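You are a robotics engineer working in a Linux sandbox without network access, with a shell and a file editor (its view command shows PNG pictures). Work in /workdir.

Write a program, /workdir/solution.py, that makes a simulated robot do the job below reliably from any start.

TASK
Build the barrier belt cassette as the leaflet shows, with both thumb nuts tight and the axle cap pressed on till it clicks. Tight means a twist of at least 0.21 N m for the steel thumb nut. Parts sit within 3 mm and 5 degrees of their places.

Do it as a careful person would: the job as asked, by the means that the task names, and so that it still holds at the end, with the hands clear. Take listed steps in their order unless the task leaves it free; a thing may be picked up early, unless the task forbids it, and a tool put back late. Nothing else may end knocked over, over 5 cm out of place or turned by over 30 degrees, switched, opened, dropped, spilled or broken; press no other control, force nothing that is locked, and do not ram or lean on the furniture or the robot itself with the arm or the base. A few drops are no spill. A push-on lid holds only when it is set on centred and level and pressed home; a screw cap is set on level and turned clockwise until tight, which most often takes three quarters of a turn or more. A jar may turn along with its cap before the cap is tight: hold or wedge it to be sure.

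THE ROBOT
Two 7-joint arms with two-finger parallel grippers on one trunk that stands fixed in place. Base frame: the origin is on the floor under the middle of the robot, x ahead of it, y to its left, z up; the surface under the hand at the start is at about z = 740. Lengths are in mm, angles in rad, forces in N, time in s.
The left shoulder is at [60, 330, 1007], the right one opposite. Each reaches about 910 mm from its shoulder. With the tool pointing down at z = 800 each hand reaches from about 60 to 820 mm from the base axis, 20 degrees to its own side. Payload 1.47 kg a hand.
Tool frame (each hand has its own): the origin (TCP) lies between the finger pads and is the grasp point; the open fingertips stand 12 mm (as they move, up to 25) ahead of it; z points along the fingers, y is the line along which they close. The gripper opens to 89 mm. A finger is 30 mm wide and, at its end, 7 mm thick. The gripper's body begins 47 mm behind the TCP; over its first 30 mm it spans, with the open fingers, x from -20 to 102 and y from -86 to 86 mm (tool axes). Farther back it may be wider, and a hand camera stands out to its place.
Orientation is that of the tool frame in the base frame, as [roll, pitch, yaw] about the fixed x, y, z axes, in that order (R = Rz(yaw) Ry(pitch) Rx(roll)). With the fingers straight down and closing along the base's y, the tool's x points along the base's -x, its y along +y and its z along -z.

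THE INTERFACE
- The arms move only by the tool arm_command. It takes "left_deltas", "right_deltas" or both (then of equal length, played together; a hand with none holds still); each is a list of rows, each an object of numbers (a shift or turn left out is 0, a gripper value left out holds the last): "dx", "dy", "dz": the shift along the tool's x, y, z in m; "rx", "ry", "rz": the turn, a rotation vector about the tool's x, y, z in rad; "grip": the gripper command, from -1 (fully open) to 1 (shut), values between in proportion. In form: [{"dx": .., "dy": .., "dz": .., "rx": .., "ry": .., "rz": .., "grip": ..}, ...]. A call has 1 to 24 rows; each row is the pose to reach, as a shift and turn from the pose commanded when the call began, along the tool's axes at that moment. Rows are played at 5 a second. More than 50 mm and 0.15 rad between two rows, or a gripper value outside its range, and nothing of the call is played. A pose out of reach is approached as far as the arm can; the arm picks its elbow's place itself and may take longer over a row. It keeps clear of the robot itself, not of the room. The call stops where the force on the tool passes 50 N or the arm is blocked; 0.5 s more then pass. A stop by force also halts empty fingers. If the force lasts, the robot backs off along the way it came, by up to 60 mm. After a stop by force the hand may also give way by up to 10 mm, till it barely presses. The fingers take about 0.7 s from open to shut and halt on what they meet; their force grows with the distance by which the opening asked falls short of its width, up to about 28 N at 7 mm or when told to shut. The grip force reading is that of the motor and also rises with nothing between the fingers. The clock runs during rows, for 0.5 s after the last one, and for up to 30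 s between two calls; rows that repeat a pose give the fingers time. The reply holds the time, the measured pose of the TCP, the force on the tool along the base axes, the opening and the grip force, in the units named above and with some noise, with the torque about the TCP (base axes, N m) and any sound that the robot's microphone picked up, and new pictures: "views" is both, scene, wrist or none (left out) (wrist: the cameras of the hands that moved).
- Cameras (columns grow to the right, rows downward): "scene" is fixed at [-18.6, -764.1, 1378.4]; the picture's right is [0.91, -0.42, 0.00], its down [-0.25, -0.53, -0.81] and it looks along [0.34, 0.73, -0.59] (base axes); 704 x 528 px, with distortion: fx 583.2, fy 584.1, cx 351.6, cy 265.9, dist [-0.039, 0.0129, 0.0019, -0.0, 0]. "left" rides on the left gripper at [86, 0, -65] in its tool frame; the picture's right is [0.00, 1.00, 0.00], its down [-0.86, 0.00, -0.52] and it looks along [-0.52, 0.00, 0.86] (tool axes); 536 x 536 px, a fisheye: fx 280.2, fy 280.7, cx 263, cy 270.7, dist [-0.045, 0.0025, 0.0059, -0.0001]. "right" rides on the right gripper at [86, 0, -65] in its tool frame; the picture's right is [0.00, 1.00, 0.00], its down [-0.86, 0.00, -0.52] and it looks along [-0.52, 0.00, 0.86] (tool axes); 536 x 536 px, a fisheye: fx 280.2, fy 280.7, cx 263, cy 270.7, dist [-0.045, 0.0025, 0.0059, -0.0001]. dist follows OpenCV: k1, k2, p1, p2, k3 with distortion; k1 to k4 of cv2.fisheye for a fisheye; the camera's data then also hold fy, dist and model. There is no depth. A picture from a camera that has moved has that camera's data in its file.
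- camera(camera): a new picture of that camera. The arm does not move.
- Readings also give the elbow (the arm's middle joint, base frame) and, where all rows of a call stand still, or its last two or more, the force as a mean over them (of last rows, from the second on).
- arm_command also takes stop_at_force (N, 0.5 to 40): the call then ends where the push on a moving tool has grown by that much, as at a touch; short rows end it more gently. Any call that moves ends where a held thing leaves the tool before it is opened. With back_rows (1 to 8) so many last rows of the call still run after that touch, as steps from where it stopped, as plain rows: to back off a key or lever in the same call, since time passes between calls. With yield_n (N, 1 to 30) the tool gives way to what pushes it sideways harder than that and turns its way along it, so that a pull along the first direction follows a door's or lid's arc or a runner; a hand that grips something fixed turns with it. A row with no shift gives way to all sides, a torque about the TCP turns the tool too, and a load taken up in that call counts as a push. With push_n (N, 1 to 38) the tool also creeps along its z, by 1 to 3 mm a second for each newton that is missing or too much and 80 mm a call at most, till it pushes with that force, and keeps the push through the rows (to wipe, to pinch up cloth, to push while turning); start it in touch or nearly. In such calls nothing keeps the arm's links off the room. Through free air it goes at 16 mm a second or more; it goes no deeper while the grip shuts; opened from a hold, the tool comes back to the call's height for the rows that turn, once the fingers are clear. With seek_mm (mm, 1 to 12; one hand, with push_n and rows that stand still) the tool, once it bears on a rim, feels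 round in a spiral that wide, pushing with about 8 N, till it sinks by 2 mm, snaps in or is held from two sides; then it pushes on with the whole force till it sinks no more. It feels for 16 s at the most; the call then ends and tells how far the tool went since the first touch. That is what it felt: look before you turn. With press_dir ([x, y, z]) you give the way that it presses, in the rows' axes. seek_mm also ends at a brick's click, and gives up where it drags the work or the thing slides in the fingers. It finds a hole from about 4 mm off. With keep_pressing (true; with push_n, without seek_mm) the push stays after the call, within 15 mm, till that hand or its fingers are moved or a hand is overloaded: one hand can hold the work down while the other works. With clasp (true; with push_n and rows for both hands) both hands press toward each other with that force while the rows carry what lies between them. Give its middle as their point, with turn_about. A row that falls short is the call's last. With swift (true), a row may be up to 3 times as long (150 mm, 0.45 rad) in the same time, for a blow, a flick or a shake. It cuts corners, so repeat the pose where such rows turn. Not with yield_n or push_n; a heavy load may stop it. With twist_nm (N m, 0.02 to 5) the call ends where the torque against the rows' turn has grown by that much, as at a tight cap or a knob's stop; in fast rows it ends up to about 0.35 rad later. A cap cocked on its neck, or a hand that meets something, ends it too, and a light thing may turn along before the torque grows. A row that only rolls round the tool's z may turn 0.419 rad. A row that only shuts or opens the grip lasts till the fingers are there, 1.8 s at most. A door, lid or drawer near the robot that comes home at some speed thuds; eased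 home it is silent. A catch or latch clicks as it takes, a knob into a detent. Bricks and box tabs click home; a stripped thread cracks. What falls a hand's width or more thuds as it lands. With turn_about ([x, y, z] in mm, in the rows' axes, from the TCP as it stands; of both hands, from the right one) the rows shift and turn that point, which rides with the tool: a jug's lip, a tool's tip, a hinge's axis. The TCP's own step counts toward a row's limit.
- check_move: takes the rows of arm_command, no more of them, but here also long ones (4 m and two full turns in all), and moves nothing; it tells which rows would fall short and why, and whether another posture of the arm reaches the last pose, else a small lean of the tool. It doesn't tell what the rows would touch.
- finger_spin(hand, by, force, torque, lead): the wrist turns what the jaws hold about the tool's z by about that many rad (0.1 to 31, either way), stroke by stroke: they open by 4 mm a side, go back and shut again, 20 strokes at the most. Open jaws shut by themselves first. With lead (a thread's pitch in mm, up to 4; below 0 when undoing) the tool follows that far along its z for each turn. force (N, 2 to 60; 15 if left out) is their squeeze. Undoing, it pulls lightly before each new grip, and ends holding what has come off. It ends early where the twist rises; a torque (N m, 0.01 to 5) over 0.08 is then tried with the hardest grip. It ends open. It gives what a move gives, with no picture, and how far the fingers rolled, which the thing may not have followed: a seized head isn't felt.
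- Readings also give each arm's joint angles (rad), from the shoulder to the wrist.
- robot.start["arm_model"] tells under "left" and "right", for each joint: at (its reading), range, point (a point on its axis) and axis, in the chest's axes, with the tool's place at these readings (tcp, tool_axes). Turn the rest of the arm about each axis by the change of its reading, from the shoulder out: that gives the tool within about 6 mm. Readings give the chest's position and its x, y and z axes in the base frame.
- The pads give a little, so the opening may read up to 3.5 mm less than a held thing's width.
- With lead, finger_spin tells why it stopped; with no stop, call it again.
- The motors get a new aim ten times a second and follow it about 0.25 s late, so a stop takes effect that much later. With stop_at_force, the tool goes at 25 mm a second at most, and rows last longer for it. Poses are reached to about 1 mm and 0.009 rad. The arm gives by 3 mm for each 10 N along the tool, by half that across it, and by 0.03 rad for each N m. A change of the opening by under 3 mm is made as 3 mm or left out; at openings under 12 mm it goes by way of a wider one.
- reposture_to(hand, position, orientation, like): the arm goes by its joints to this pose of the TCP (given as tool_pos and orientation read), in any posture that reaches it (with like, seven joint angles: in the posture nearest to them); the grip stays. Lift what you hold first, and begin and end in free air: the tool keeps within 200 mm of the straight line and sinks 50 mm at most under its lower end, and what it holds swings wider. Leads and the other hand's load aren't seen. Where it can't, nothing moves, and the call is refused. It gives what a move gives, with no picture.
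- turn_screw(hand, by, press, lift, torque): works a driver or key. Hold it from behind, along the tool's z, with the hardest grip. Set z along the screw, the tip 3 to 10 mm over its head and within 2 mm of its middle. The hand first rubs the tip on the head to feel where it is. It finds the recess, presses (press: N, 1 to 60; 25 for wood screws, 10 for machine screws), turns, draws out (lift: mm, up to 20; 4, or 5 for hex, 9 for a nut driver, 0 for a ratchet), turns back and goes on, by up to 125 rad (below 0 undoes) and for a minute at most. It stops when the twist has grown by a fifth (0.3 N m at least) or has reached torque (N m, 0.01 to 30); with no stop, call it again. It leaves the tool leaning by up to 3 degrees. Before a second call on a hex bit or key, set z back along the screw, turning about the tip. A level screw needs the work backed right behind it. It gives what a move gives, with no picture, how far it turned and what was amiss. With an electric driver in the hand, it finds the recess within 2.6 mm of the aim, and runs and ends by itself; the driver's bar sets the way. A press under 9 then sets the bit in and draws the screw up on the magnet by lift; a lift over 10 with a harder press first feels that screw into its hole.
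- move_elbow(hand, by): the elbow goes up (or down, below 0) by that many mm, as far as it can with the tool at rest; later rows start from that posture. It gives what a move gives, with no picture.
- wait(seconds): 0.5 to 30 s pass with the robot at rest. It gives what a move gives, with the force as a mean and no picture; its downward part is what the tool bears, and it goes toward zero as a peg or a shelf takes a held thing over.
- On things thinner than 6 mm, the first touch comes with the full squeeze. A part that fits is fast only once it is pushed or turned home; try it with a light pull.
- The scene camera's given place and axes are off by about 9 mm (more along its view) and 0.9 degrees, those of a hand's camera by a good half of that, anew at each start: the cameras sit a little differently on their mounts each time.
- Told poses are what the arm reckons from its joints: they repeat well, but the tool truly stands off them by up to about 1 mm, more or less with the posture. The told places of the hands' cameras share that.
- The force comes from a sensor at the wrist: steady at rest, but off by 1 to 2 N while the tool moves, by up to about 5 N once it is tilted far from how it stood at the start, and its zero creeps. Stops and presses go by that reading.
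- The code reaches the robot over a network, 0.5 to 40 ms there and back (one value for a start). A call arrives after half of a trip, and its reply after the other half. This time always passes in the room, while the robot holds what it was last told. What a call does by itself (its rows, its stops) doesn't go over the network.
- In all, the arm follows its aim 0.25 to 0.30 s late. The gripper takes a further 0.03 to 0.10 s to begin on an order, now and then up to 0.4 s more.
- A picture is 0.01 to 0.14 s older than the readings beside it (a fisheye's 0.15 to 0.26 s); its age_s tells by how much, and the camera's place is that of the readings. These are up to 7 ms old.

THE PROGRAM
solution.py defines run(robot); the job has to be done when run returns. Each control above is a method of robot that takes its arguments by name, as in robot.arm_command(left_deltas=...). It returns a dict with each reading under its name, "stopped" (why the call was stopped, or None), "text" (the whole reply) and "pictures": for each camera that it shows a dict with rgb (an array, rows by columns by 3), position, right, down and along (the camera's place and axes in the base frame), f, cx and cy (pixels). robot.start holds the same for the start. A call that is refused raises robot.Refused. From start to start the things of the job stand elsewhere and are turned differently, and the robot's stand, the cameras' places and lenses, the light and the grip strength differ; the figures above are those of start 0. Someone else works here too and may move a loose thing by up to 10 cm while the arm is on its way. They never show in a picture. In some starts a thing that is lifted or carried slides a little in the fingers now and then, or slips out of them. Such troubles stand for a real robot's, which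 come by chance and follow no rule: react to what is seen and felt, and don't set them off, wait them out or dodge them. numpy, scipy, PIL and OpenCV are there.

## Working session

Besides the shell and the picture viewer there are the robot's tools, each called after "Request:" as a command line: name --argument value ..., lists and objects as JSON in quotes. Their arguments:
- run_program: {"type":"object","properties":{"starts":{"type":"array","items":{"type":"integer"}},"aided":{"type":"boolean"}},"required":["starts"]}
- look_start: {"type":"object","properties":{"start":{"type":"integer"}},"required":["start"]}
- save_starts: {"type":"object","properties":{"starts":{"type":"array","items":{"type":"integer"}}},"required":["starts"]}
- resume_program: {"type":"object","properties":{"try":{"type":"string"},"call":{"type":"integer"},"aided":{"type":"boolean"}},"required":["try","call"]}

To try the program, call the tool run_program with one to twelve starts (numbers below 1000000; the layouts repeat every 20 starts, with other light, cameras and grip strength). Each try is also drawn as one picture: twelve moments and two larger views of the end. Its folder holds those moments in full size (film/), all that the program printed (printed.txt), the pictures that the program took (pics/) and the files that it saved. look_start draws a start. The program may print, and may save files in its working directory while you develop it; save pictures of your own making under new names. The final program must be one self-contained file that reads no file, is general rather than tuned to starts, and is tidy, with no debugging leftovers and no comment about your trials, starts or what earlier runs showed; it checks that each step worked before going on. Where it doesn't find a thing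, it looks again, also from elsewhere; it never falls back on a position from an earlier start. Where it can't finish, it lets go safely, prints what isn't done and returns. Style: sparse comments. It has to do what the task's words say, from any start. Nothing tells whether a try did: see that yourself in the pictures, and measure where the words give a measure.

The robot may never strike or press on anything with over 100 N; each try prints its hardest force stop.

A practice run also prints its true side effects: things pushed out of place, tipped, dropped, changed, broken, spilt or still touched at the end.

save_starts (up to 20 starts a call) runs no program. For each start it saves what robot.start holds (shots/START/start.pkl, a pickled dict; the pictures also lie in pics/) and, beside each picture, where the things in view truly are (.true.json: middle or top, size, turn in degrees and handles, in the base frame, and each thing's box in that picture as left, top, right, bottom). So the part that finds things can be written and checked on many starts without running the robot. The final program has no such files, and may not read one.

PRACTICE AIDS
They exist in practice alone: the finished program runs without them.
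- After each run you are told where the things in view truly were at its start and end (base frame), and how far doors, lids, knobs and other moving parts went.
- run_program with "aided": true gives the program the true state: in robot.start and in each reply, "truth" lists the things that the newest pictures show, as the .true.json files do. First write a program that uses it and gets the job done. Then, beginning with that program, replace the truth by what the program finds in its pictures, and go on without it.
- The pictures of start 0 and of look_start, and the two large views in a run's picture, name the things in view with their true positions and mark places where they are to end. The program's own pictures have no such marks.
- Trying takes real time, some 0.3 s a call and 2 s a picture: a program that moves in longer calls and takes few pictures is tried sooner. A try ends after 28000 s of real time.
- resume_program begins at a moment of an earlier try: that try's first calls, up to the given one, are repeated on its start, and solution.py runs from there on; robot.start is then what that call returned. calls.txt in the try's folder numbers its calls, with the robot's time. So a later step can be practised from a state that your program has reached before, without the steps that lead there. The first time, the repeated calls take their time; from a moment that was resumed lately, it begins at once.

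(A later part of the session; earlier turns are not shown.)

```bash
cd /workdir && ls && wc -l src/*.py && cat build.py && cat src/e_job.py
```

```text
base3.json
bench7.pkl
build.py
cal7.pkl
cand.pkl
cases.py
crop.py
ed.py
fitlab.py
geo.py
he3.json
kin.py
lab.py
lg
m1.py
m2.py
m2b.py
m3.py
m4.json
m4.py
m5.json
m5.py
mini.py
p.py
pics
runs
sheet.py
shots
slides.py
solution.py
src
start0
t1.py
t10.py
t11.py
t12.py
t13.py
t14.py
t15.py
t16.py
t17.py
t18.py
t19.py
t2.py
t20.py
t21.py
t22.py
t23.py
t24.py
t25.py
t26.py
t27.py
t28.py
t29.py
t3.py
t30.py
t31.py
t4.py
t5.py
t6.py
t7.py
t8.py
t9.py
tb
top.py
truth20.json
v
   96 src/a_core.py
  244 src/b_shapes.py
  219 src/b_vision.py
  154 src/c_arm.py
  247 src/d_bench.py
  205 src/d_search.py
   88 src/dev.py
   34 src/dev_gather.py
  523 src/e_job.py
 1810 total
import sys,base64,zlib,pickle,glob
# build.py UNTIL [run done]
src=''.join(open(f'src/{n}.py').read() for n in ('a_core','b_shapes','b_vision','c_arm','d_bench','d_search','e_job'))
state=''
if len(sys.argv)>2:
    f=glob.glob(f'runs/{sys.argv[2]}*/**/state{int(sys.argv[3]):02d}.pkl',recursive=True)[0];raw=open(f,'rb').read()
    print(f,'resume at call',pickle.loads(raw)['calls']);state=base64.b64encode(zlib.compress(raw)).decode()
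open('solution.py','w').write(src+open('src/dev.py').read()+f'\nUNTIL={sys.argv[1]}\nSTATE={state!r}\n')
compile(open('solution.py').read(),'s','exec')


# The job

TRAVEL, HIGH = 165.0, 260.0
OPEN, LET_GO = 10.0, 6.0
SURVEY = {'right': [(380, -470), (560, -400), (560, -150), (380, -150)], 'left': [(380, 300), (560, 300), (470, 100)]}
FEEL = [(0, 0)] + [tuple(point[:2]) for radius in (0.9, 1.8) for point in ring(radius, 0, 4)]
TAPS = [(0, 0), (0, 0), (0.6, 0), (-0.6, 0), (0, 0.6), (0, -0.6), (1.2, 0), (-1.2, 0)] + FEEL[1:5]


class Stuck(Exception):
    """The job can't go on."""


def turns_of(pose, kind):
    count = KINDS[kind].turns
    return [pose @ spin(z=turn * TURN / count) for turn in range(count)]


@dataclass
class Move:
    """One part on its way. Seat is in the base's frame, held is the part's pose in the tool's,
    and rest is how the part is to stand if it is set down."""
    arm: Arm
    thing: Thing
    hold: Hold
    step: Step = None
    seat: np.ndarray = None
    rest: np.ndarray = field(default_factory=shift)
    held: np.ndarray = None

    @property
    def tool(self):
        return self.thing.pose @ self.hold.tool

    @property
    def holding(self):
        return self.held is not None and abs(self.arm.gap - self.hold.width) < 2.5


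class Job:
    def __init__(self, robot):
        readings = dict(robot.start)
        self.arms = [Arm(robot, side, readings) for side in ('right', 'left')]
        self.bench, self.busy, self.misses = Bench(), None, []

    def use(self, arm):
        if self.busy not in (None, arm):
            self.busy.rise(HIGH)
            self.busy.park()
        self.busy = arm

    # Looking round

    def scan(self, arm):
        self.use(arm)
        views = []
        for x, y in SURVEY[arm.side]:
            arm.swing(camera_over(x, y, -arm.sign * TURN / 4, 375))
            views.append(arm.look())
        return views

    def orbit(self, arm, centre, radius, height):
        """Views of a place from all round."""
        poses = [camera_over(*centre[:2, 3], arm.bearing(centre) + deg(roll), height - lower) @ shift(x=radius)
                 for roll, lower in ((60, 0), (140, 35), (220, 0), (300, 35))[::arm.sign]]
        arm.swing(poses[0])
        views = []
        for pose in poses:
            arm.go(pose)
            views.append(arm.look())
        return views

    def vantage(self, arm, pose):
        """The place nearest to a pose over which an arm can turn its hand freely."""
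        tall = self.bench.clutter[self.bench.clutter[:, 2] > 170, :2]
        for share in np.linspace(0, 1, 16):
            spot = shift(*pose[:2, 3] * (1 - share) + share * np.array([420, 150 * arm.sign]))
            if not arm.strain(spot @ DOWN) and 270 < arm.reach(spot @ DOWN) < 590 and np.hypot(*(tall - spot[:2, 3]).T).min() > 145:
                break
        return spot

    def survey(self):
        bench, views, close = self.bench, [], []
        for arm in self.arms:
            arm.park()
        for arm in self.arms:
            wide = self.scan(arm)
            if bench.base is None:
                finds = [candidates(view, bench.built, shift(440, -50), 250, np.arange(72) * TURN / 72, 3, 1)[0]
                         for view in wide]
                bench.base = max(finds, key=lambda find: find[1])[0]
            around = self.orbit(arm, bench.base, 20, 300)
            bench.base, support = calibrate(around, wide, bench.built, bench.base)
            log('calibrated', arm.side, six_of(arm.mount) * (1, 1, 1, 100, 100, 100), bench.base, support)  #DEV
            if support < 0.5:
                raise Stuck('the base was not found')
            views, close = views + wide, close + around
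        bench.register(views)
        bench.map_clutter(views + close)
        for arm in self.arms:
            while arm.aside < 530 and np.hypot(*(bench.clutter[:, :2] - (400, (arm.aside + 25) * arm.sign)).T).min() > 90:
                arm.aside += 25

    def look_round(self, place):
        """Views of a place from all round, by the arm that gets nearest."""
        arm = min(self.arms, key=lambda arm: apart(self.vantage(arm, place), place) - 30 * (arm is self.busy))
        self.use(arm)
        arm.rise(HIGH)
        arm.set_gap(FULL_GAP)
        centre = self.vantage(arm, place)
        views = self.orbit(arm, centre, 115, 325)
        nearest = min(views, key=lambda view: apart(view.eye, self.bench.base))
        if apart(nearest.eye, self.bench.base) < 130:
            self.bench.follow_base(nearest)
        return views, centre

    def find(self, kind, place, views, centre):
        """Searches for a missing part from where it was last, and on over the whole table."""
        bench, best = self.bench, Thing(kind, place)
        spots = CELLS[bench.table & (CELLS[..., 0] < 700)]
        while True:
            thing = search(views, kind, centre, 230, bench.known(), bench.table)
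            if thing.merit > 0.3 and apart(thing.pose, centre) > 70:
                thing = search(self.look_round(thing.pose)[0], kind, thing.pose, 80, bench.known(), bench.table, [thing.pose])
            log('  found', kind, carry(thing.pose, middle_of(thing.shape)), 'up', thing.pose[:3, 2], thing.merit, np.round(getattr(thing, 'info', 0), 2))  #DEV
            best = max(best, thing, key=lambda thing: thing.merit)
            spots = spots[np.minimum(np.hypot(*(spots - centre[:2, 3]).T), np.hypot(*(spots - place[:2, 3]).T) + 50) > 190]
            if best.merit > 0.62 or not len(spots):
                break
            nearest = spots[np.hypot(*(spots - best.pose[:2, 3]).T).argmin()]
            place = shift(*spots[np.hypot(*(spots - nearest).T) < 200].mean(0))
            views, centre = self.look_round(place)
        if best.merit < 0.42:
            raise Stuck(f'the {kind} is nowhere on the table')
        bench.things.append(best)
        return best

    # Planning

    def drawback(self, arm, tool):
        """What speaks against a tool pose, grips that have missed there included."""
        return arm.awkwardness(tool) + sum(10 + 60 * (other is arm and np.abs(tool - miss)[:3, :3].max() < 0.4)
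                                           for other, miss in self.misses if apart(tool, miss) < 25)

    def best_turn(self, arm, poses, hold, play, others):
        """Of poses in which a part looks the same, the one that suits the hand best, and its rating."""
        def rating(pose):
            tool = pose @ hold.tool
            return self.bench.room(tool, (hold.width, hold.width + play), others) - self.drawback(arm, tool)
        return max(((rating(pose), pose) for pose in poses), key=lambda pair: pair[0])

    def next_steps(self):
        """The two pads go in either order."""
        return [step for step in self.bench.todo if step.hold] or self.bench.todo[:1]

    def plan(self):
        """The best choice of arm, part and hold for the next step."""
        bench, plans = self.bench, []
        for arm, step in product(self.arms, self.next_steps()):
            seats = turns_of(bench.base @ step.seat, step.kind)[:1 if step.hold else None]
            for hold in [step.hold] if step.hold else KINDS[step.kind].holds:
                at_seat, seat = self.best_turn(arm, seats, hold, LET_GO, [] if step.hold else [(bench.built, bench.base)])
                for thing in bench.stock(step.kind):
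                    near = [(shape, pose) for shape, pose in bench.known(thing) if apart(pose, thing.pose) < 220]
                    at_part, pose = self.best_turn(arm, turns_of(thing.pose, step.kind), hold, OPEN, near)
                    rating = 2 * at_seat + at_part + 5 * (arm is self.busy) - 0.3 * max(0, -arm.sign * pose[1, 3] - 20)
                    plans.append((rating, pose, Move(arm, thing, hold, step, inverse(bench.base) @ seat)))
        rating, pose, move = max(plans, key=lambda plan: plan[0])
        move.thing.pose = pose
        return move

    def cramped(self, move):
        """Whether the usual hold has no room, or has missed twice."""
        room = clearance(move.tool, move.hold.width + OPEN, self.bench.obstacles(move.thing))
        log('  room', room)  #DEV
        return room < 1 or sum(apart(move.tool, miss) < 25 for _, miss in self.misses) > 1

    def plan_regrip(self, thing):
        """The best way to take a part that lies wrong or has no room."""
        others, own = self.bench.obstacles(thing), carry(thing.pose, WHOLE_SHAPES[thing.kind].skin(4))
        others = others[np.hypot(*(others[:, :2] - thing.pose[:2, 3]).T) < 350]
        best, bar = None, -np.inf
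        for rating, tool, width, rest in regrips(thing):
            if rating <= bar:
                break
            arm = min(self.arms, key=lambda arm: self.drawback(arm, tool) - 3 * (arm is self.busy))
            rating -= self.drawback(arm, tool)
            if rating <= bar or clearance(tool, width + PLAY, own) < 0.5:
                continue
            room = min(clearance(tool, gap, others) for gap in (width, width + PLAY))
            rating += np.interp(room, (-4, 0, 1, 5), (-200, -60, -20, 0))
            move = Move(arm, thing, Hold(inverse(thing.pose) @ tool, width), rest=rest)
            if rating > bar and room > -4 and thing.kind == 'panel':
                rating += min(0, self.plan_set_down(move, inverse(move.hold.tool))[0])
            if rating > bar and room > -4:
                best, bar = move, rating
        if best is None:
            raise Stuck(f'the {thing.kind} lies where the hand can\'t get at it')
        log('  regrip', best.arm.side, bar, best.tool, 'tilt', np.degrees(np.arctan2(best.tool[2, 0], -best.tool[2, 2])), 'width', best.hold.width, 'rest', best.rest[2, :3], 'room', clearance(best.tool, best.hold.width + PLAY, others))  #DEV
        return best

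    def plan_set_down(self, move, held):
        """The rating and pose of the best place for a part: a free spot, or for an upright panel a slot of the stand."""
        bench, arm, thing = self.bench, move.arm, move.thing
        places = [(0, slot) for slot in bench.free_slots(thing) if thing.kind == 'panel' and abs(move.rest[2, 2]) > 0.99]
        if not places:
            spots, room = bench.free_spots(thing)
            ratings = np.minimum(room, 80) / 2 - 40 - np.abs(np.hypot(*(spots - arm.shoulder).T) - 430) / 10
            ratings -= np.hypot(*(spots - arm.pose[:2, 3]).T) / 30 + np.maximum(0, -arm.sign * spots[:, 1]) / 10
            places = [(ratings[index], flat(*spots[index], yaw))
                      for index in np.argsort(-ratings)[:32:4] for yaw in np.arange(12) * TURN / 12]
        others = bench.obstacles(thing)

        def rate(rating, place):
            pose = place @ (move.rest if place[2, 3] == 0 else np.eye(4) if move.rest[2, 2] > 0 else flipped(thing.shape, shift()))
            tool = pose @ inverse(held)
            room = clearance(tool, move.hold.width + PLAY, others)
            return rating + np.interp(room, (-4, 0, 3, 15), (-200, -60, -10, 0)) - arm.awkwardness(tool), pose
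        return max((rate(*place) for place in places), key=lambda pair: pair[0])

    # Picking up and setting down

    def close_on(self, move, tool):
        """Shuts the fingers on a part and lifts it."""
        arm = move.arm
        arm.set_gap(0)
        move.held = nudge(six_of(inverse(arm.pose) @ tool) * (1, 0, 1, 0, 1, 0)) @ inverse(move.hold.tool)
        log('  gripped', arm.gap, arm.read('contact_force'))  #DEV
        if not move.step and arm.gap > 0.6 * move.hold.width:
            move.hold = move.hold._replace(width=arm.gap)
        if not move.holding:
            raise Failed('the grip missed')
        foot = lowest(move.thing.shape, move.thing.pose)
        if move.step:
            lifted = arm.go(raised(arm.aim, 30), step=10) and arm.go(raised(tool, TRAVEL - foot))
        else:
            lifted = arm.go(raised(arm.aim, TRAVEL - foot), step=5, stop_at_force=15)
        if not (lifted and move.holding):
            raise Failed('it did not come up')

    def pick(self, move):
        arm, hold, thing = move.arm, move.hold, move.thing
        self.use(arm)
        arm.rise(TRAVEL + 45)
        arm.swing(at_height(move.tool, TRAVEL + 45))
        arm.set_gap(hold.width + OPEN)
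        reach_in = thing.shape.height - hold.tool[2, 3] + tip_reach(hold.width)
        if not self.bench.follow(thing, arm.look()):
            raise Failed('it is no longer there')
        if not arm.go(raised(move.tool, reach_in + 14), step=10, stop_at_force=6):
            raise Failed('the way to it is blocked')
        if not self.bench.follow(thing, arm.look()):
            raise Failed('it is no longer there')
        if not arm.go(raised(move.tool, reach_in + 5), move.tool, step=4, stop_at_force=5):
            raise Failed('the fingers met something')
        self.close_on(move, move.tool)

    def come_over(self, arm, tool):
        """Goes high above a tool pose, turning the hand while it is upright."""
        return arm.go(upright(arm.aim, HIGH), upright(tool, HIGH), at_height(tool, HIGH))

    def pick_stray(self, move):
        arm, tool = move.arm, move.tool
        self.use(arm)
        arm.rise(HIGH)
        arm.swing(upright(tool, HIGH))
        arm.set_gap(move.hold.width + PLAY)
        if not (self.come_over(arm, tool) and arm.go(raised(tool, 12), step=10, stop_at_force=6)):
            raise Failed('the way to it is blocked')
        arm.look()  #DEV
        if not arm.go(tool, step=2, stop_at_force=5):
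            if arm.pose[2, 3] > tool[2, 3] + 3:
                raise Failed('the fingers met something')
        self.close_on(move, tool)

    def set_down(self, move):
        """Stands a held part on the table or in the stand, and returns where."""
        arm, bench = move.arm, self.bench
        rating, pose = self.plan_set_down(move, move.held)
        log('  set down', rating, pose, pose @ inverse(move.held))  #DEV
        if not (self.come_over(arm, pose @ inverse(move.held)) and move.holding):
            raise Failed('it did not get to a free place')
        arm.look()  #DEV
        if lowest(move.thing.shape, pose) > 1:
            if pose[2, 2] < 0:
                pose, move.held = flipped(move.thing.shape, pose), flipped(move.thing.shape, move.held)
            move.held = bench.follow_held(arm.look(), 'panel', move.held)
            move.seat = inverse(bench.base) @ pose
            self.feed_on(move, STAND_TOP)
        else:
            tool = pose @ inverse(move.held)
            tool = raised(tool, max(0, -carry(tool, hand_corners(move.hold.width))[:, 2].min()))
            if arm.go(raised(tool, 14), step=10, stop_at_force=5):
                arm.go(raised(tool, -3), step=1.5, stop_at_force=3)
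            log('  touched', arm.pose[2, 3] - tool[2, 3], arm.force)  #DEV
        if not move.holding:
            raise Failed('it slipped')
        arm.look()  #DEV
        self.let_go(move, PLAY)
        return pose

    def let_go(self, move, play=LET_GO):
        arm = move.arm
        move.held = None
        arm.set_gap(min(FULL_GAP, max(arm.gap, move.hold.width + play)))
        if not arm.go(at_height(arm.aim, max(AXLE_TOP + 45, arm.aim[2, 3] + 40)), step=5, stop_at_force=8):
            raise Failed('the hand caught on something')

    # Fitting

    def over_seat(self, move, height, x=0.0, y=0.0):
        """The tool's pose with the part's foot at a height over its seat, and off it along the tool's x and y."""
        tool = self.bench.base @ at_height(move.seat, height) @ inverse(move.held)
        return shift(*upright(tool, 0)[:3, :2] @ (x, y)) @ tool

    def level(self, move):
        """The height of the held part's foot."""
        return (inverse(self.bench.base) @ move.arm.pose @ move.held)[2, 3]

    def take_aim(self, move):
        """Looks straight down on the cassette, with the part held beside it."""
        arm, bench, kind = move.arm, self.bench, move.step.kind
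        goal = self.over_seat(move, TRAVEL)
        spot = goal.copy()
        spot[:2, 3] = (flat(*bench.base[:2, 3], yaw_of(goal)) @ shift(x=95 if kind == 'lid' else 80))[:2, 3]
        if not arm.go(arm.rolled(spot, arm.roll(goal))) or not move.holding:
            raise Failed('it did not get to the cassette')
        view = arm.look()
        move.held = bench.follow_held(view, kind, move.held)
        if not bench.follow_base(view, [(SHAPES[kind], view.hand @ move.held)]):
            raise Failed('the base is out of sight')

    def descend(self, move, height, aside=0.0):
        arm = move.arm
        if not (arm.go(self.over_seat(move, TRAVEL, aside), self.over_seat(move, AXLE_TOP + 12, aside))
                and arm.go(self.over_seat(move, height, aside), step=5, stop_at_force=5)):
            raise Failed('the way down is blocked')

    def tap_in(self, move):
        """Taps a pad down till it finds its pocket, lightly so that it doesn't turn in the fingers."""
        arm, rim = move.arm, move.step.entry
        self.descend(move, rim + 15, aside=-3)
        free = arm.torque
        if not arm.go(self.over_seat(move, rim + 9, -1.5), self.over_seat(move, rim + 4), step=3, stop_at_force=6):
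            raise Failed('the way down is blocked')
        for x, y in TAPS:
            arm.go(self.over_seat(move, rim + 8, x, y), self.over_seat(move, rim + 4, x, y))
            if not move.holding:
                raise Failed('it slipped')
            arm.resync()
            view = arm.look()
            self.bench.follow_seat(view, move.seat, [(SHAPES['pad'], view.hand @ move.held)])
            hover, rubbing = arm.force, (arm.torque - free)[1]
            if abs(rubbing) > 0.12:
                # Lean the palm away from the rod that it rubs on.
                move.held = move.held @ spin(*move.hold.tool[:3, 1] * deg(-0.4) * np.sign(rubbing))
            rows = [self.over_seat(move, rim + 1.2, x, y)]
            for depth in (1.2, 2.4, 3.6):
                arm.play(rows + [self.over_seat(move, rim - depth, x, y)] * 2)
                rows = []
                if not move.holding:
                    raise Failed('it slipped')
                if hover[2] - arm.force[2] > 2:
                    break
            log('  tap', x, y, depth, self.level(move), rubbing, 'F', arm.force - hover)  #DEV
            if self.level(move) < rim - 1.3:
                return
        raise Failed('it does not go in')

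    def feed_on(self, move, entry):
        """Sets a part on its rod or into its slot, feeling round if it sticks, and lets it down."""
        arm, kind = move.arm, move.thing.kind
        shallow = kind in ('nut', 'cap')
        self.descend(move, entry + 10)
        for x, y in FEEL:
            arm.go(self.over_seat(move, max(entry, min(self.level(move), entry + 7)) + 3, x, y))
            free = arm.go(self.over_seat(move, entry - (4 if shallow else 7), x, y), step=1.5, stop_at_force=7)
            log('  enter', x, y, free, self.level(move), arm.force, arm.read('torque'))  #DEV
            if not move.holding:
                raise Failed('it slipped')
            if self.level(move) < entry - (0.8 if shallow else 3.5):
                break
        else:
            raise Failed('it does not go in')
        # The palm must stay above the axle, so the lowest rings slide the rest of the way, as does a part that binds.
        bottom = max(move.seat[2, 3] - 2, AXLE_TOP + 5 - 47 - move.hold.tool[2, 3] if kind in ('bush', 'drum') else 0)
        if free and not shallow and arm.go(self.over_seat(move, min(bottom + 8, entry - 7), x, y), step=5, stop_at_force=8):
            arm.go(self.over_seat(move, bottom, x, y), step=1.5, stop_at_force=6)
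        log('  lowered', self.level(move), bottom, arm.force)  #DEV

    def lift_out(self, move):
        if move.holding and lowest(move.thing.shape, move.arm.pose @ move.held) < TRAVEL - 5:
            move.arm.go(raised(move.arm.aim, TRAVEL - self.level(move)), step=5, stop_at_force=15)

    def insert(self, move):
        for last in (False, True):
            try:
                self.take_aim(move)
                return self.tap_in(move) if move.step.kind == 'pad' else self.feed_on(move, move.step.entry)
            except Failed as trouble:
                log('  trouble', trouble, move.arm.pose, move.arm.gap, move.arm.force)  #DEV
                if last or not move.holding:
                    raise
                self.lift_out(move)

    def tighten(self, move):
        arm = move.arm
        for _ in range(6):
            reply = arm.call('finger_spin', hand=arm.side, by=31, force=15, torque=0.27, lead=1.25)
            arm.resync()
            log('  spun', inverse(self.bench.base) @ arm.pose @ move.held, arm.gap)  #DEV
            if 'torque asked' in reply['text']:
                return
        raise Failed('it does not get tight')

    def press(self, move):
        """Presses the cap with shut fingers till it clicks."""
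        arm, top = move.arm, self.bench.base @ move.seat
        move.held = None
        arm.set_gap(move.hold.width + LET_GO)
        hover = upright(top @ move.hold.tool, top[2, 3] + move.thing.shape.height + tip_reach(0) + 14)
        for _ in range(3):
            arm.go(hover)
            arm.set_gap(0)
            arm.go(raised(hover, -16), step=2, stop_at_force=4)
            log('  touch', arm.pose)  #DEV
            arm.play([arm.aim] * 14, push_n=38)
            heard = arm.readings['text']
            log('  pressed', arm.pose, arm.read('contact_force'))  #DEV
            arm.go(raised(arm.aim, 50))
            arm.resync()
            log('  off', arm.pose, arm.read('contact_force'))  #DEV
            if 'snap' in heard or 'click' in heard:
                return
        raise Failed('it does not click')

    def fit_part(self, move):
        self.pick(move)
        self.insert(move)
        if move.step.kind == 'nut':
            self.tighten(move)
        if move.step.kind == 'cap':
            self.press(move)
        self.let_go(move)
        view = move.arm.look()
        self.bench.follow_base(view, [(move.thing.shape, self.bench.base @ move.step.seat)])
        if not self.bench.seated(move.step, view):
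            raise Failed('it is not in its place')

    # Putting things right

    def back_off(self, move):
        """Frees the hand after a failure. Returns about where the part is now."""
        arm, place = move.arm, move.thing.pose if move.held is None else move.arm.pose
        if move.held is None:
            self.misses.append((arm, move.tool))
        try:
            if move.holding and move.step:
                self.lift_out(move)
                return self.set_down(move)
            if move.holding:
                arm.go(at_height(arm.aim, 10), step=5, stop_at_force=4)
            self.let_go(move, PLAY)
        except Failed as trouble:
            log('  back off', trouble, arm.pose, arm.gap)  #DEV
            move.held, place = None, arm.pose
            arm.set_gap(min(FULL_GAP, move.hold.width + PLAY))
            arm.go(at_height(arm.aim, HIGH), step=5, stop_at_force=20)
        return place

    def next_move(self, kind, place):
        """What to do next for a kind of part; nothing if the missing one has fallen into its seat."""
        bench = self.bench
        if bench.lacks(kind):
            views, centre = self.look_round(place)
            for step in self.next_steps() if kind not in ('nut', 'cap') else []:
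                if sum(apart(view.eye, bench.base) < 200 and bench.seated(step, view) for view in views) > 1:
                    return bench.tick_off(step)
            thing = self.find(kind, place, views, centre)
            if not thing.ready:
                return self.plan_regrip(thing)
        move = self.plan()
        return self.plan_regrip(move.thing) if self.cramped(move) else move

    def do_next(self):
        bench, self.misses = self.bench, []
        kind, place = bench.todo[0].kind, bench.base
        for _ in range(12):
            move = self.next_move(kind, place)
            if move is None:
                return
            log(len(STEPS) - len(bench.todo), kind, move.step and move.step.seat[:2, 3], move.arm.side, move.thing.pose, move.arm.readings['time_s'])  #DEV
            try:
                if move.step:
                    self.fit_part(move)
                    return bench.tick_off(move.step)
                self.pick_stray(move)
                place = self.set_down(move)
            except Failed as trouble:
                log('  TROUBLE', trouble, move.arm.pose, move.arm.gap, move.arm.read('contact_force'))  #DEV
                move.arm.look()  #DEV
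                place = self.back_off(move)
            finally:
                bench.forget(move.thing)
        raise Stuck(f'the {kind} does not go into its place')

    def clear_away(self):
        for arm in sorted(self.arms, key=lambda arm: arm is not self.busy):
            arm.rise(HIGH)
            arm.park()


def run(robot):
    job = Job(robot)
    try:
        job.survey()
        while job.bench.todo:
            job.do_next()
    except (Failed, Stuck) as trouble:
        print(f'Stopped: {trouble}. Not fitted: {", ".join(step.kind for step in job.bench.todo)}.')
    job.clear_away()
```

```bash
cd /workdir && cat src/a_core.py src/b_shapes.py
```

```text
"""Builds the barrier belt cassette in the order of its leaflet.

Lengths are in mm and heights count from the table top. Poses are 4 x 4 matrices.
"""
from collections import namedtuple
from dataclasses import dataclass, field
from functools import cached_property
from itertools import product

import cv2
import numpy as np
from scipy import ndimage
from scipy.spatial import cKDTree
from scipy.spatial.transform import Rotation

TABLE_Z = 740.0
FULL_GAP = 88.8
TURN = 2 * np.pi
deg = np.radians


class Failed(Exception):
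    """A step did not work."""


# Poses

def shift(x=0.0, y=0.0, z=0.0):
    pose = np.eye(4)
    pose[:3, 3] = x, y, z
    return pose


def spin(x=0.0, y=0.0, z=0.0):
    pose = np.eye(4)
    pose[:3, :3] = cv2.Rodrigues(np.array([x, y, z], float))[0]
    return pose


def nudge(six):
    return shift(*six[:3]) @ spin(*six[3:6])


def six_of(pose):
    return np.r_[pose[:3, 3], Rotation.from_matrix(pose[:3, :3]).as_rotvec()]


def inverse(pose):
    return np.linalg.inv(pose)


def carry(pose, points):
    return np.asarray(points, float) @ pose[:3, :3].T + pose[:3, 3]


def flat(x, y, yaw=0.0, z=0.0):
    return shift(x, y, z) @ spin(z=yaw)


def yaw_of(pose):
    return np.arctan2(-pose[0, 1], pose[1, 1])


def apart(a, b):
    return float(np.hypot(*(a[:2, 3] - b[:2, 3])))


def raised(pose, by):
    return shift(z=by) @ pose


def at_height(pose, z):
    return raised(pose, z - pose[2, 3])


DOWN = spin(y=np.pi)


def upright(tool, z):
    return flat(*tool[:2, 3], yaw_of(tool), z) @ DOWN


def righting(up):
    """The least turn that makes a direction point up."""
    axis = np.cross(up, (0, 0, 1))
    return spin(*axis * np.arccos(np.clip(up[2], -1, 1)) / np.linalg.norm(axis)) if axis.any() else DOWN if up[2] < 0 else np.eye(4)


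def camera_over(x, y, yaw, height):
    """The upright tool pose that puts the hand camera above a point."""
    return flat(x, y, yaw, height - 65) @ DOWN @ shift(x=-86)


def tip_reach(gap):
    """How far the fingertips stand ahead of the TCP."""
    return np.sqrt(55 ** 2 - (gap / 2 - 9) ** 2) - 30


# Shapes

Solid = namedtuple('Solid', 'x y low high half_x half_y round')


def post(radius, high, low=0.0, x=0.0, y=0.0):
    return Solid(x, y, low, high, radius, radius, True)


def block(half_x, half_y, high, low=0.0, x=0.0, y=0.0):
    return Solid(x, y, low, high, half_x, half_y, False)


def ring(radius, z, count=16, x=0.0, y=0.0):
    """Edge points round a level circle, as rows of place and direction."""
    angle = (np.arange(count) + 0.5) * TURN / count
    cos, sin = np.cos(angle), np.sin(angle)
    return np.c_[x + radius * cos, y + radius * sin, np.full(count, z), -sin, cos, np.zeros(count)]


def line(start, end, count):
    start, way = np.array(start, float), np.subtract(end, start)
    share = (np.arange(count)[:, None] + 1) / (count + 1)
    return np.c_[start + share * way, np.tile(way / np.linalg.norm(way), (count, 1))]


def frame(half_x, half_y, z, count_x, count_y, x=0.0, y=0.0):
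    corners = [(x + a * half_x, y + b * half_y, z) for a, b in ((-1, -1), (1, -1), (1, 1), (-1, 1), (-1, -1))]
    return np.vstack([line(corners[i], corners[i + 1], (count_x, count_y)[i % 2]) for i in range(4)])


def move_edges(pose, edges):
    return np.c_[carry(pose, edges[:, :3]), edges[:, 3:] @ pose[:3, :3].T]


@dataclass
class Shape:
    """A thing in its own frame: its bulk, its edges, its round flanks, and the colours on and around it."""
    solids: list
    rims: list
    flanks: list = field(default_factory=list)
    spots: list = field(default_factory=list)
    ground: list = field(default_factory=list)

    def __add__(self, other):
        return Shape(self.solids + other.solids, self.rims + other.rims, self.flanks + other.flanks,
                     self.spots + other.spots, self.ground + other.ground)

    def moved(self, pose):
        """Its bulk and edges after a shift and quarter turns about z."""
        def move(solid):
            x, y, low = carry(pose, (solid.x, solid.y, solid.low))
            halves = np.abs(pose[:2, :2]) @ (solid.half_x, solid.half_y)
            return Solid(x, y, low, solid.high + pose[2, 3], *halves, solid.round)
        return Shape([move(solid) for solid in self.solids], [move_edges(pose, rim) for rim in self.rims],
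                     [move(solid) for solid in self.flanks])

    @property
    def height(self):
        return max(solid.high for solid in self.solids)

    def skin(self, pitch):
        """Points on its sides and tops."""
        points = []
        for x, y, low, high, half_x, half_y, is_round in self.solids:
            for scale, bottom in ((1, low), (0.5, high), (0, high)):
                a, b = scale * half_x + 0.01, scale * half_y + 0.01
                for z in np.linspace(high, bottom, int(np.ceil((high - bottom) / pitch)) + 1):
                    points.append(ring(a, z, 4 * int(2 * a / pitch) + 4, x, y) if is_round else
                                  frame(a, b, z, int(2.5 * a / pitch) + 1, int(2.5 * b / pitch) + 1, x, y))
        return np.vstack(points)[:, :3]

    @cached_property
    def cloud(self):
        return self.skin(8)

    def edges(self, eye):
        edges = list(self.rims)
        for solid in self.flanks:
            x, y = eye[0] - solid.x, eye[1] - solid.y
            spread = np.arccos(min(1, solid.half_x / np.hypot(x, y)))
            for angle in np.arctan2(y, x) + np.array([-spread, spread]):
                at = solid.x + solid.half_x * np.cos(angle), solid.y + solid.half_x * np.sin(angle)
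                edges.append(line((*at, solid.low), (*at, solid.high), int((solid.high - solid.low) / 11) + 2))
        return np.vstack(edges)


class Outlined(Shape):
    """A shape whose faces look too much alike to show the edges between them."""

    def edges(self, eye):
        edges = super().edges(eye)
        rays = edges[:, :3] - eye
        aside = np.cross(edges[:, 3:], rays)
        aside *= 0.6 / np.linalg.norm(aside, axis=1, keepdims=True)
        inner = np.all([blocked(edges[:, :3] + rays + side * aside, eye, self.solids, 0) for side in (-1, 1)], 0)
        return edges[~inner]


def blocked(points, eye, solids, margin=-0.15):
    """Which points the solids hide from the eye."""
    rays = eye - points
    rays = np.where(np.abs(rays) < 1e-6, 1e-6, rays)
    hidden = np.zeros(len(points), bool)
    for solid in solids:
        low = np.array([solid.x - solid.half_x, solid.y - solid.half_y, solid.low]) - margin
        high = np.array([solid.x + solid.half_x, solid.y + solid.half_y, solid.high]) + margin
        a, b = (low - points) / rays, (high - points) / rays
        enter, leave = np.minimum(a, b).max(1).clip(0), np.maximum(a, b).min(1).clip(None, 1)
        if solid.round:
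            offset, level = points[:, :2] - (solid.x, solid.y), rays[:, :2]
            nearest = np.clip(-(offset * level).sum(1) / (level ** 2).sum(1), enter, np.maximum(enter, leave))
            leave[np.linalg.norm(offset + nearest[:, None] * level, axis=1) > solid.half_x + margin] = -1
        hidden |= leave > enter
    return hidden


def gripper(gap):
    """The hand as boxes in the tool frame; the last two are the camera and its stalk."""
    tip, half = tip_reach(gap), gap / 2
    boxes = [block(24, 50.5, -47, -62, x=4), block(26, 50.5, -62, -80, x=3), block(29, 50.5, -80, -100, x=2),
             block(38, 50, -100, -260), block(12, 14, -82, -120, x=-42)]
    for side in (-1, 1):
        boxes += [block(15, 3.5, tip, tip - 42, y=side * (half + 3.5)),
                  block(8, 3, tip - 7, tip - 42, y=side * (half + 10)),
                  block(14, 8, tip - 42, tip - 54, y=side * (half + 11)),
                  block(7, 10, tip - 46, tip - 60, y=side * (half + 24)),
                  block(7, 19, tip - 60, tip - 96, y=side * (min(half, 34) + 33))]
    return boxes + [block(17, 14, -60, -100, x=88), block(22, 6, -85, -125, x=52)]


def hand_corners(gap):
    return np.array([corner for x, y, low, high, half_x, half_y, _ in gripper(gap)
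                     for corner in product((x - half_x, x + half_x), (y - half_y, y + half_y), (low, high))])


def depth_in(solids, points):
    """How deep each point lies in the solids; below zero, how far it is from them."""
    depth = np.full(len(points), -50.0)
    for x, y, low, high, half_x, half_y, is_round in solids:
        out = np.abs(points - (x, y, (low + high) / 2))
        if is_round:
            out[:, :2] = np.hypot(out[:, 0], out[:, 1])[:, None] * (1, 0)
        out -= half_x, half_y, (high - low) / 2
        depth = np.maximum(depth, -np.linalg.norm(out.clip(0), axis=1) - out.max(1).clip(None, 0))
    return depth


def clearance(tool, gap, points):
    """How far the hand at a pose stays from points; below zero if it meets them."""
    local = carry(inverse(tool), points)
    return -depth_in(gripper(gap), local[np.hypot(local[:, 0] - 20, local[:, 1]) < 130]).max(initial=-50)


def disc(radius, bore, height, colour):
    shape = Shape([post(radius, height)], [ring(radius, height, 12 + 4 * int(radius / 4))],
                  spots=[(colour, ring(0.6 * radius + 0.3 * bore, height, 8))],
                  ground=[('table', ring(radius + 9, height, 12))])
    return shape + Shape([], [ring(bore, height, 12)], spots=[('dark', ring(1, height, 3))]) if bore else shape


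def tube(radius, height, colour):
    return Shape([post(radius, height)], [ring(radius, height), ring(4.45, height, 12)], [post(radius, height)],
                 [(colour, ring(0.5 * radius + 2.3, height, 8)), ('dark', ring(2, height, 4))])


def slab(half_x, half_y, height, counts, foot, spots, ground, style=Shape):
    """A box that stands sunk up to the height of its foot."""
    corners = [(a * half_x, b * half_y) for a in (-1, 1) for b in (-1, 1)]
    rims = [frame(half_x, half_y, height, *counts), frame(half_x, half_y, foot, counts[0], 0 if foot else counts[1])]
    rims += [line((*at, foot), (*at, height), int(height / 15) + 2) for at in corners]
    return style([block(half_x, half_y, height)], rims, spots=spots, ground=ground)


def barrel(radius, high, low=0.0, bore=0.0, ends=None):
    rims = [ring(radius, z, 12 + 4 * int(radius / 4)) for z in (low, high)]
    rims += [ring(bore, z, 10) for z in (ends or (low, high)) if bore]
    return Shape([post(radius, high, low)], rims, [post(radius, high, low)])


def brick(half_x, half_y, height, counts):
    shape = slab(half_x, half_y, height, counts, 0, [], [], Outlined)
    shape.rims += [line((a * half_x, b * half_y, 0), (a * half_x, b * half_y, height), 3) for a in (-1, 1) for b in (-1, 1)]
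    return shape


PLATE = 12.0
CORNERS = [(49, 49), (-49, -49), (49, -49), (-49, 49)]
STUDS = CORNERS[2:]
PINS = [(11, -51), (-11, -51)]
SLOTS = [flat(-52.3, 0, np.pi / 2), flat(0, 52.3), flat(52.3, 0, np.pi / 2)]
AXLE_TOP, ROD_TOP, STUD_TOP, PIN_TOP, SLOT_TOP, POCKET_TOP = 138.0, 114.0, 126.0, 96.0, 24.0, 15.0
STAND_TOP = 26.0


def base_shape():
    rods = [(0, 0, AXLE_TOP)] + [(x, y, STUD_TOP if (x, y) in STUDS else ROD_TOP) for x, y in CORNERS]
    shape = Shape([block(59, 59, PLATE - 1)], [frame(59, 59, PLATE - 1, 16, 16)],
                  spots=[('grey', frame(38, 38, PLATE, 3, 3))], ground=[('table', frame(70, 70, 0, 3, 3))])
    for x, y, top in rods + [(x, y, PIN_TOP) for x, y in PINS]:
        shape += Shape([post(4, top - 2, PLATE, x, y)], [ring(2.9 if top == STUD_TOP else 2.2, top, 8, x, y)],
                       [post(3.9, top - 14, PLATE, x, y)])
    for slot in SLOTS:
        shape += Shape([block(40, 4.2, SLOT_TOP)], [frame(37.3, 2.45, SLOT_TOP, 8, 1)]).moved(slot)
        shape.spots.append(('dark', move_edges(slot, line((-37, 0, SLOT_TOP), (37, 0, SLOT_TOP), 6))))
    return shape + Shape([], [frame(7.6, 11.6, POCKET_TOP - 0.5, 2, 4, x) for x in (-25, 25)])


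SHAPES = {
    'base': base_shape(),
    'pad': slab(5.7, 9.8, 13.5, (5, 9), 0, [('brown', frame(4, 8, 13, 1, 3)), ('brown', frame(3, 7, 4, 1, 3))],
                [('table', ring(22, 7, 12))], Outlined),
    'bush': disc(11.9, 4.4, 14, 'grey'),
    'drum': disc(26.7, 4.7, 13.5, 'yellow'),
    'spool': disc(26.9, 4.3, 50.3, 'red') + Shape([], [ring(11.4, 50.3), ring(9, 50.3)],
                                                  spots=[('red', ring(22, 2, 8))]),
    'nut': disc(14.5, 4.1, 16.6, 'grey'),
    'cap': disc(10.8, 0, 15, 'red') + Shape([post(8.3, 17)], [ring(10.8, 0, 20)], spots=[('red', ring(7, 2, 8))]),
    'roller': tube(8.3, 88, 'yellow'),
    'pillar': tube(7.7, 93.5, 'grey'),
    'panel': slab(36.7, 1.9, 92, (12, 5), 12, [('dark', line((-41, 0, z), (41, 0, z), 9)) for z in (91, 55, 20)],
                  [('brown', frame(30, 14, 0, 4, 0))]),
    'lid': Shape([block(60, 60, 6), post(15.7, 20)],
                 [frame(60, 60, 6, 12, 12), ring(15.7, 20), ring(4.85, 20, 12)]
                 + [ring(4.9, 6, 8, x, y) for x, y in CORNERS],
                 spots=[('blue', frame(45, 45, 6, 3, 3))], ground=[('table', frame(70, 70, 0, 3, 3))]),
}
HELD_SHAPES = {**SHAPES, 'panel': SHAPES['panel'] + Shape([], [frame(36.7, 1.9, 0, 0, 7)])}

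# The parts as they look from any side; the first solid is the one to grip.
WHOLE_SHAPES = {
    'pad': brick(5.7, 9.8, 13.5, (4, 6)),
    'bush': barrel(11.9, 14, bore=4.4),
    'drum': barrel(26.8, 13.5, bore=4.7),
    'spool': barrel(27.3, 50.3, bore=11.4),
    'nut': barrel(14.5, 16.6, 6, 4.1, (0, 16.6)) + Shape([post(8, 6)], [ring(8, 0, 10)], [post(8, 6)]),
    'cap': barrel(10.8, 15.5, bore=4.2, ends=(0,)),
    'roller': barrel(8.3, 88, bore=4.45),
    'pillar': barrel(7.7, 93.5, bore=4.45),
    'panel': brick(36.7, 1.9, 92, (9, 0)),
    'lid': Shape(SHAPES['lid'].solids[::-1], SHAPES['lid'].rims),
}
```

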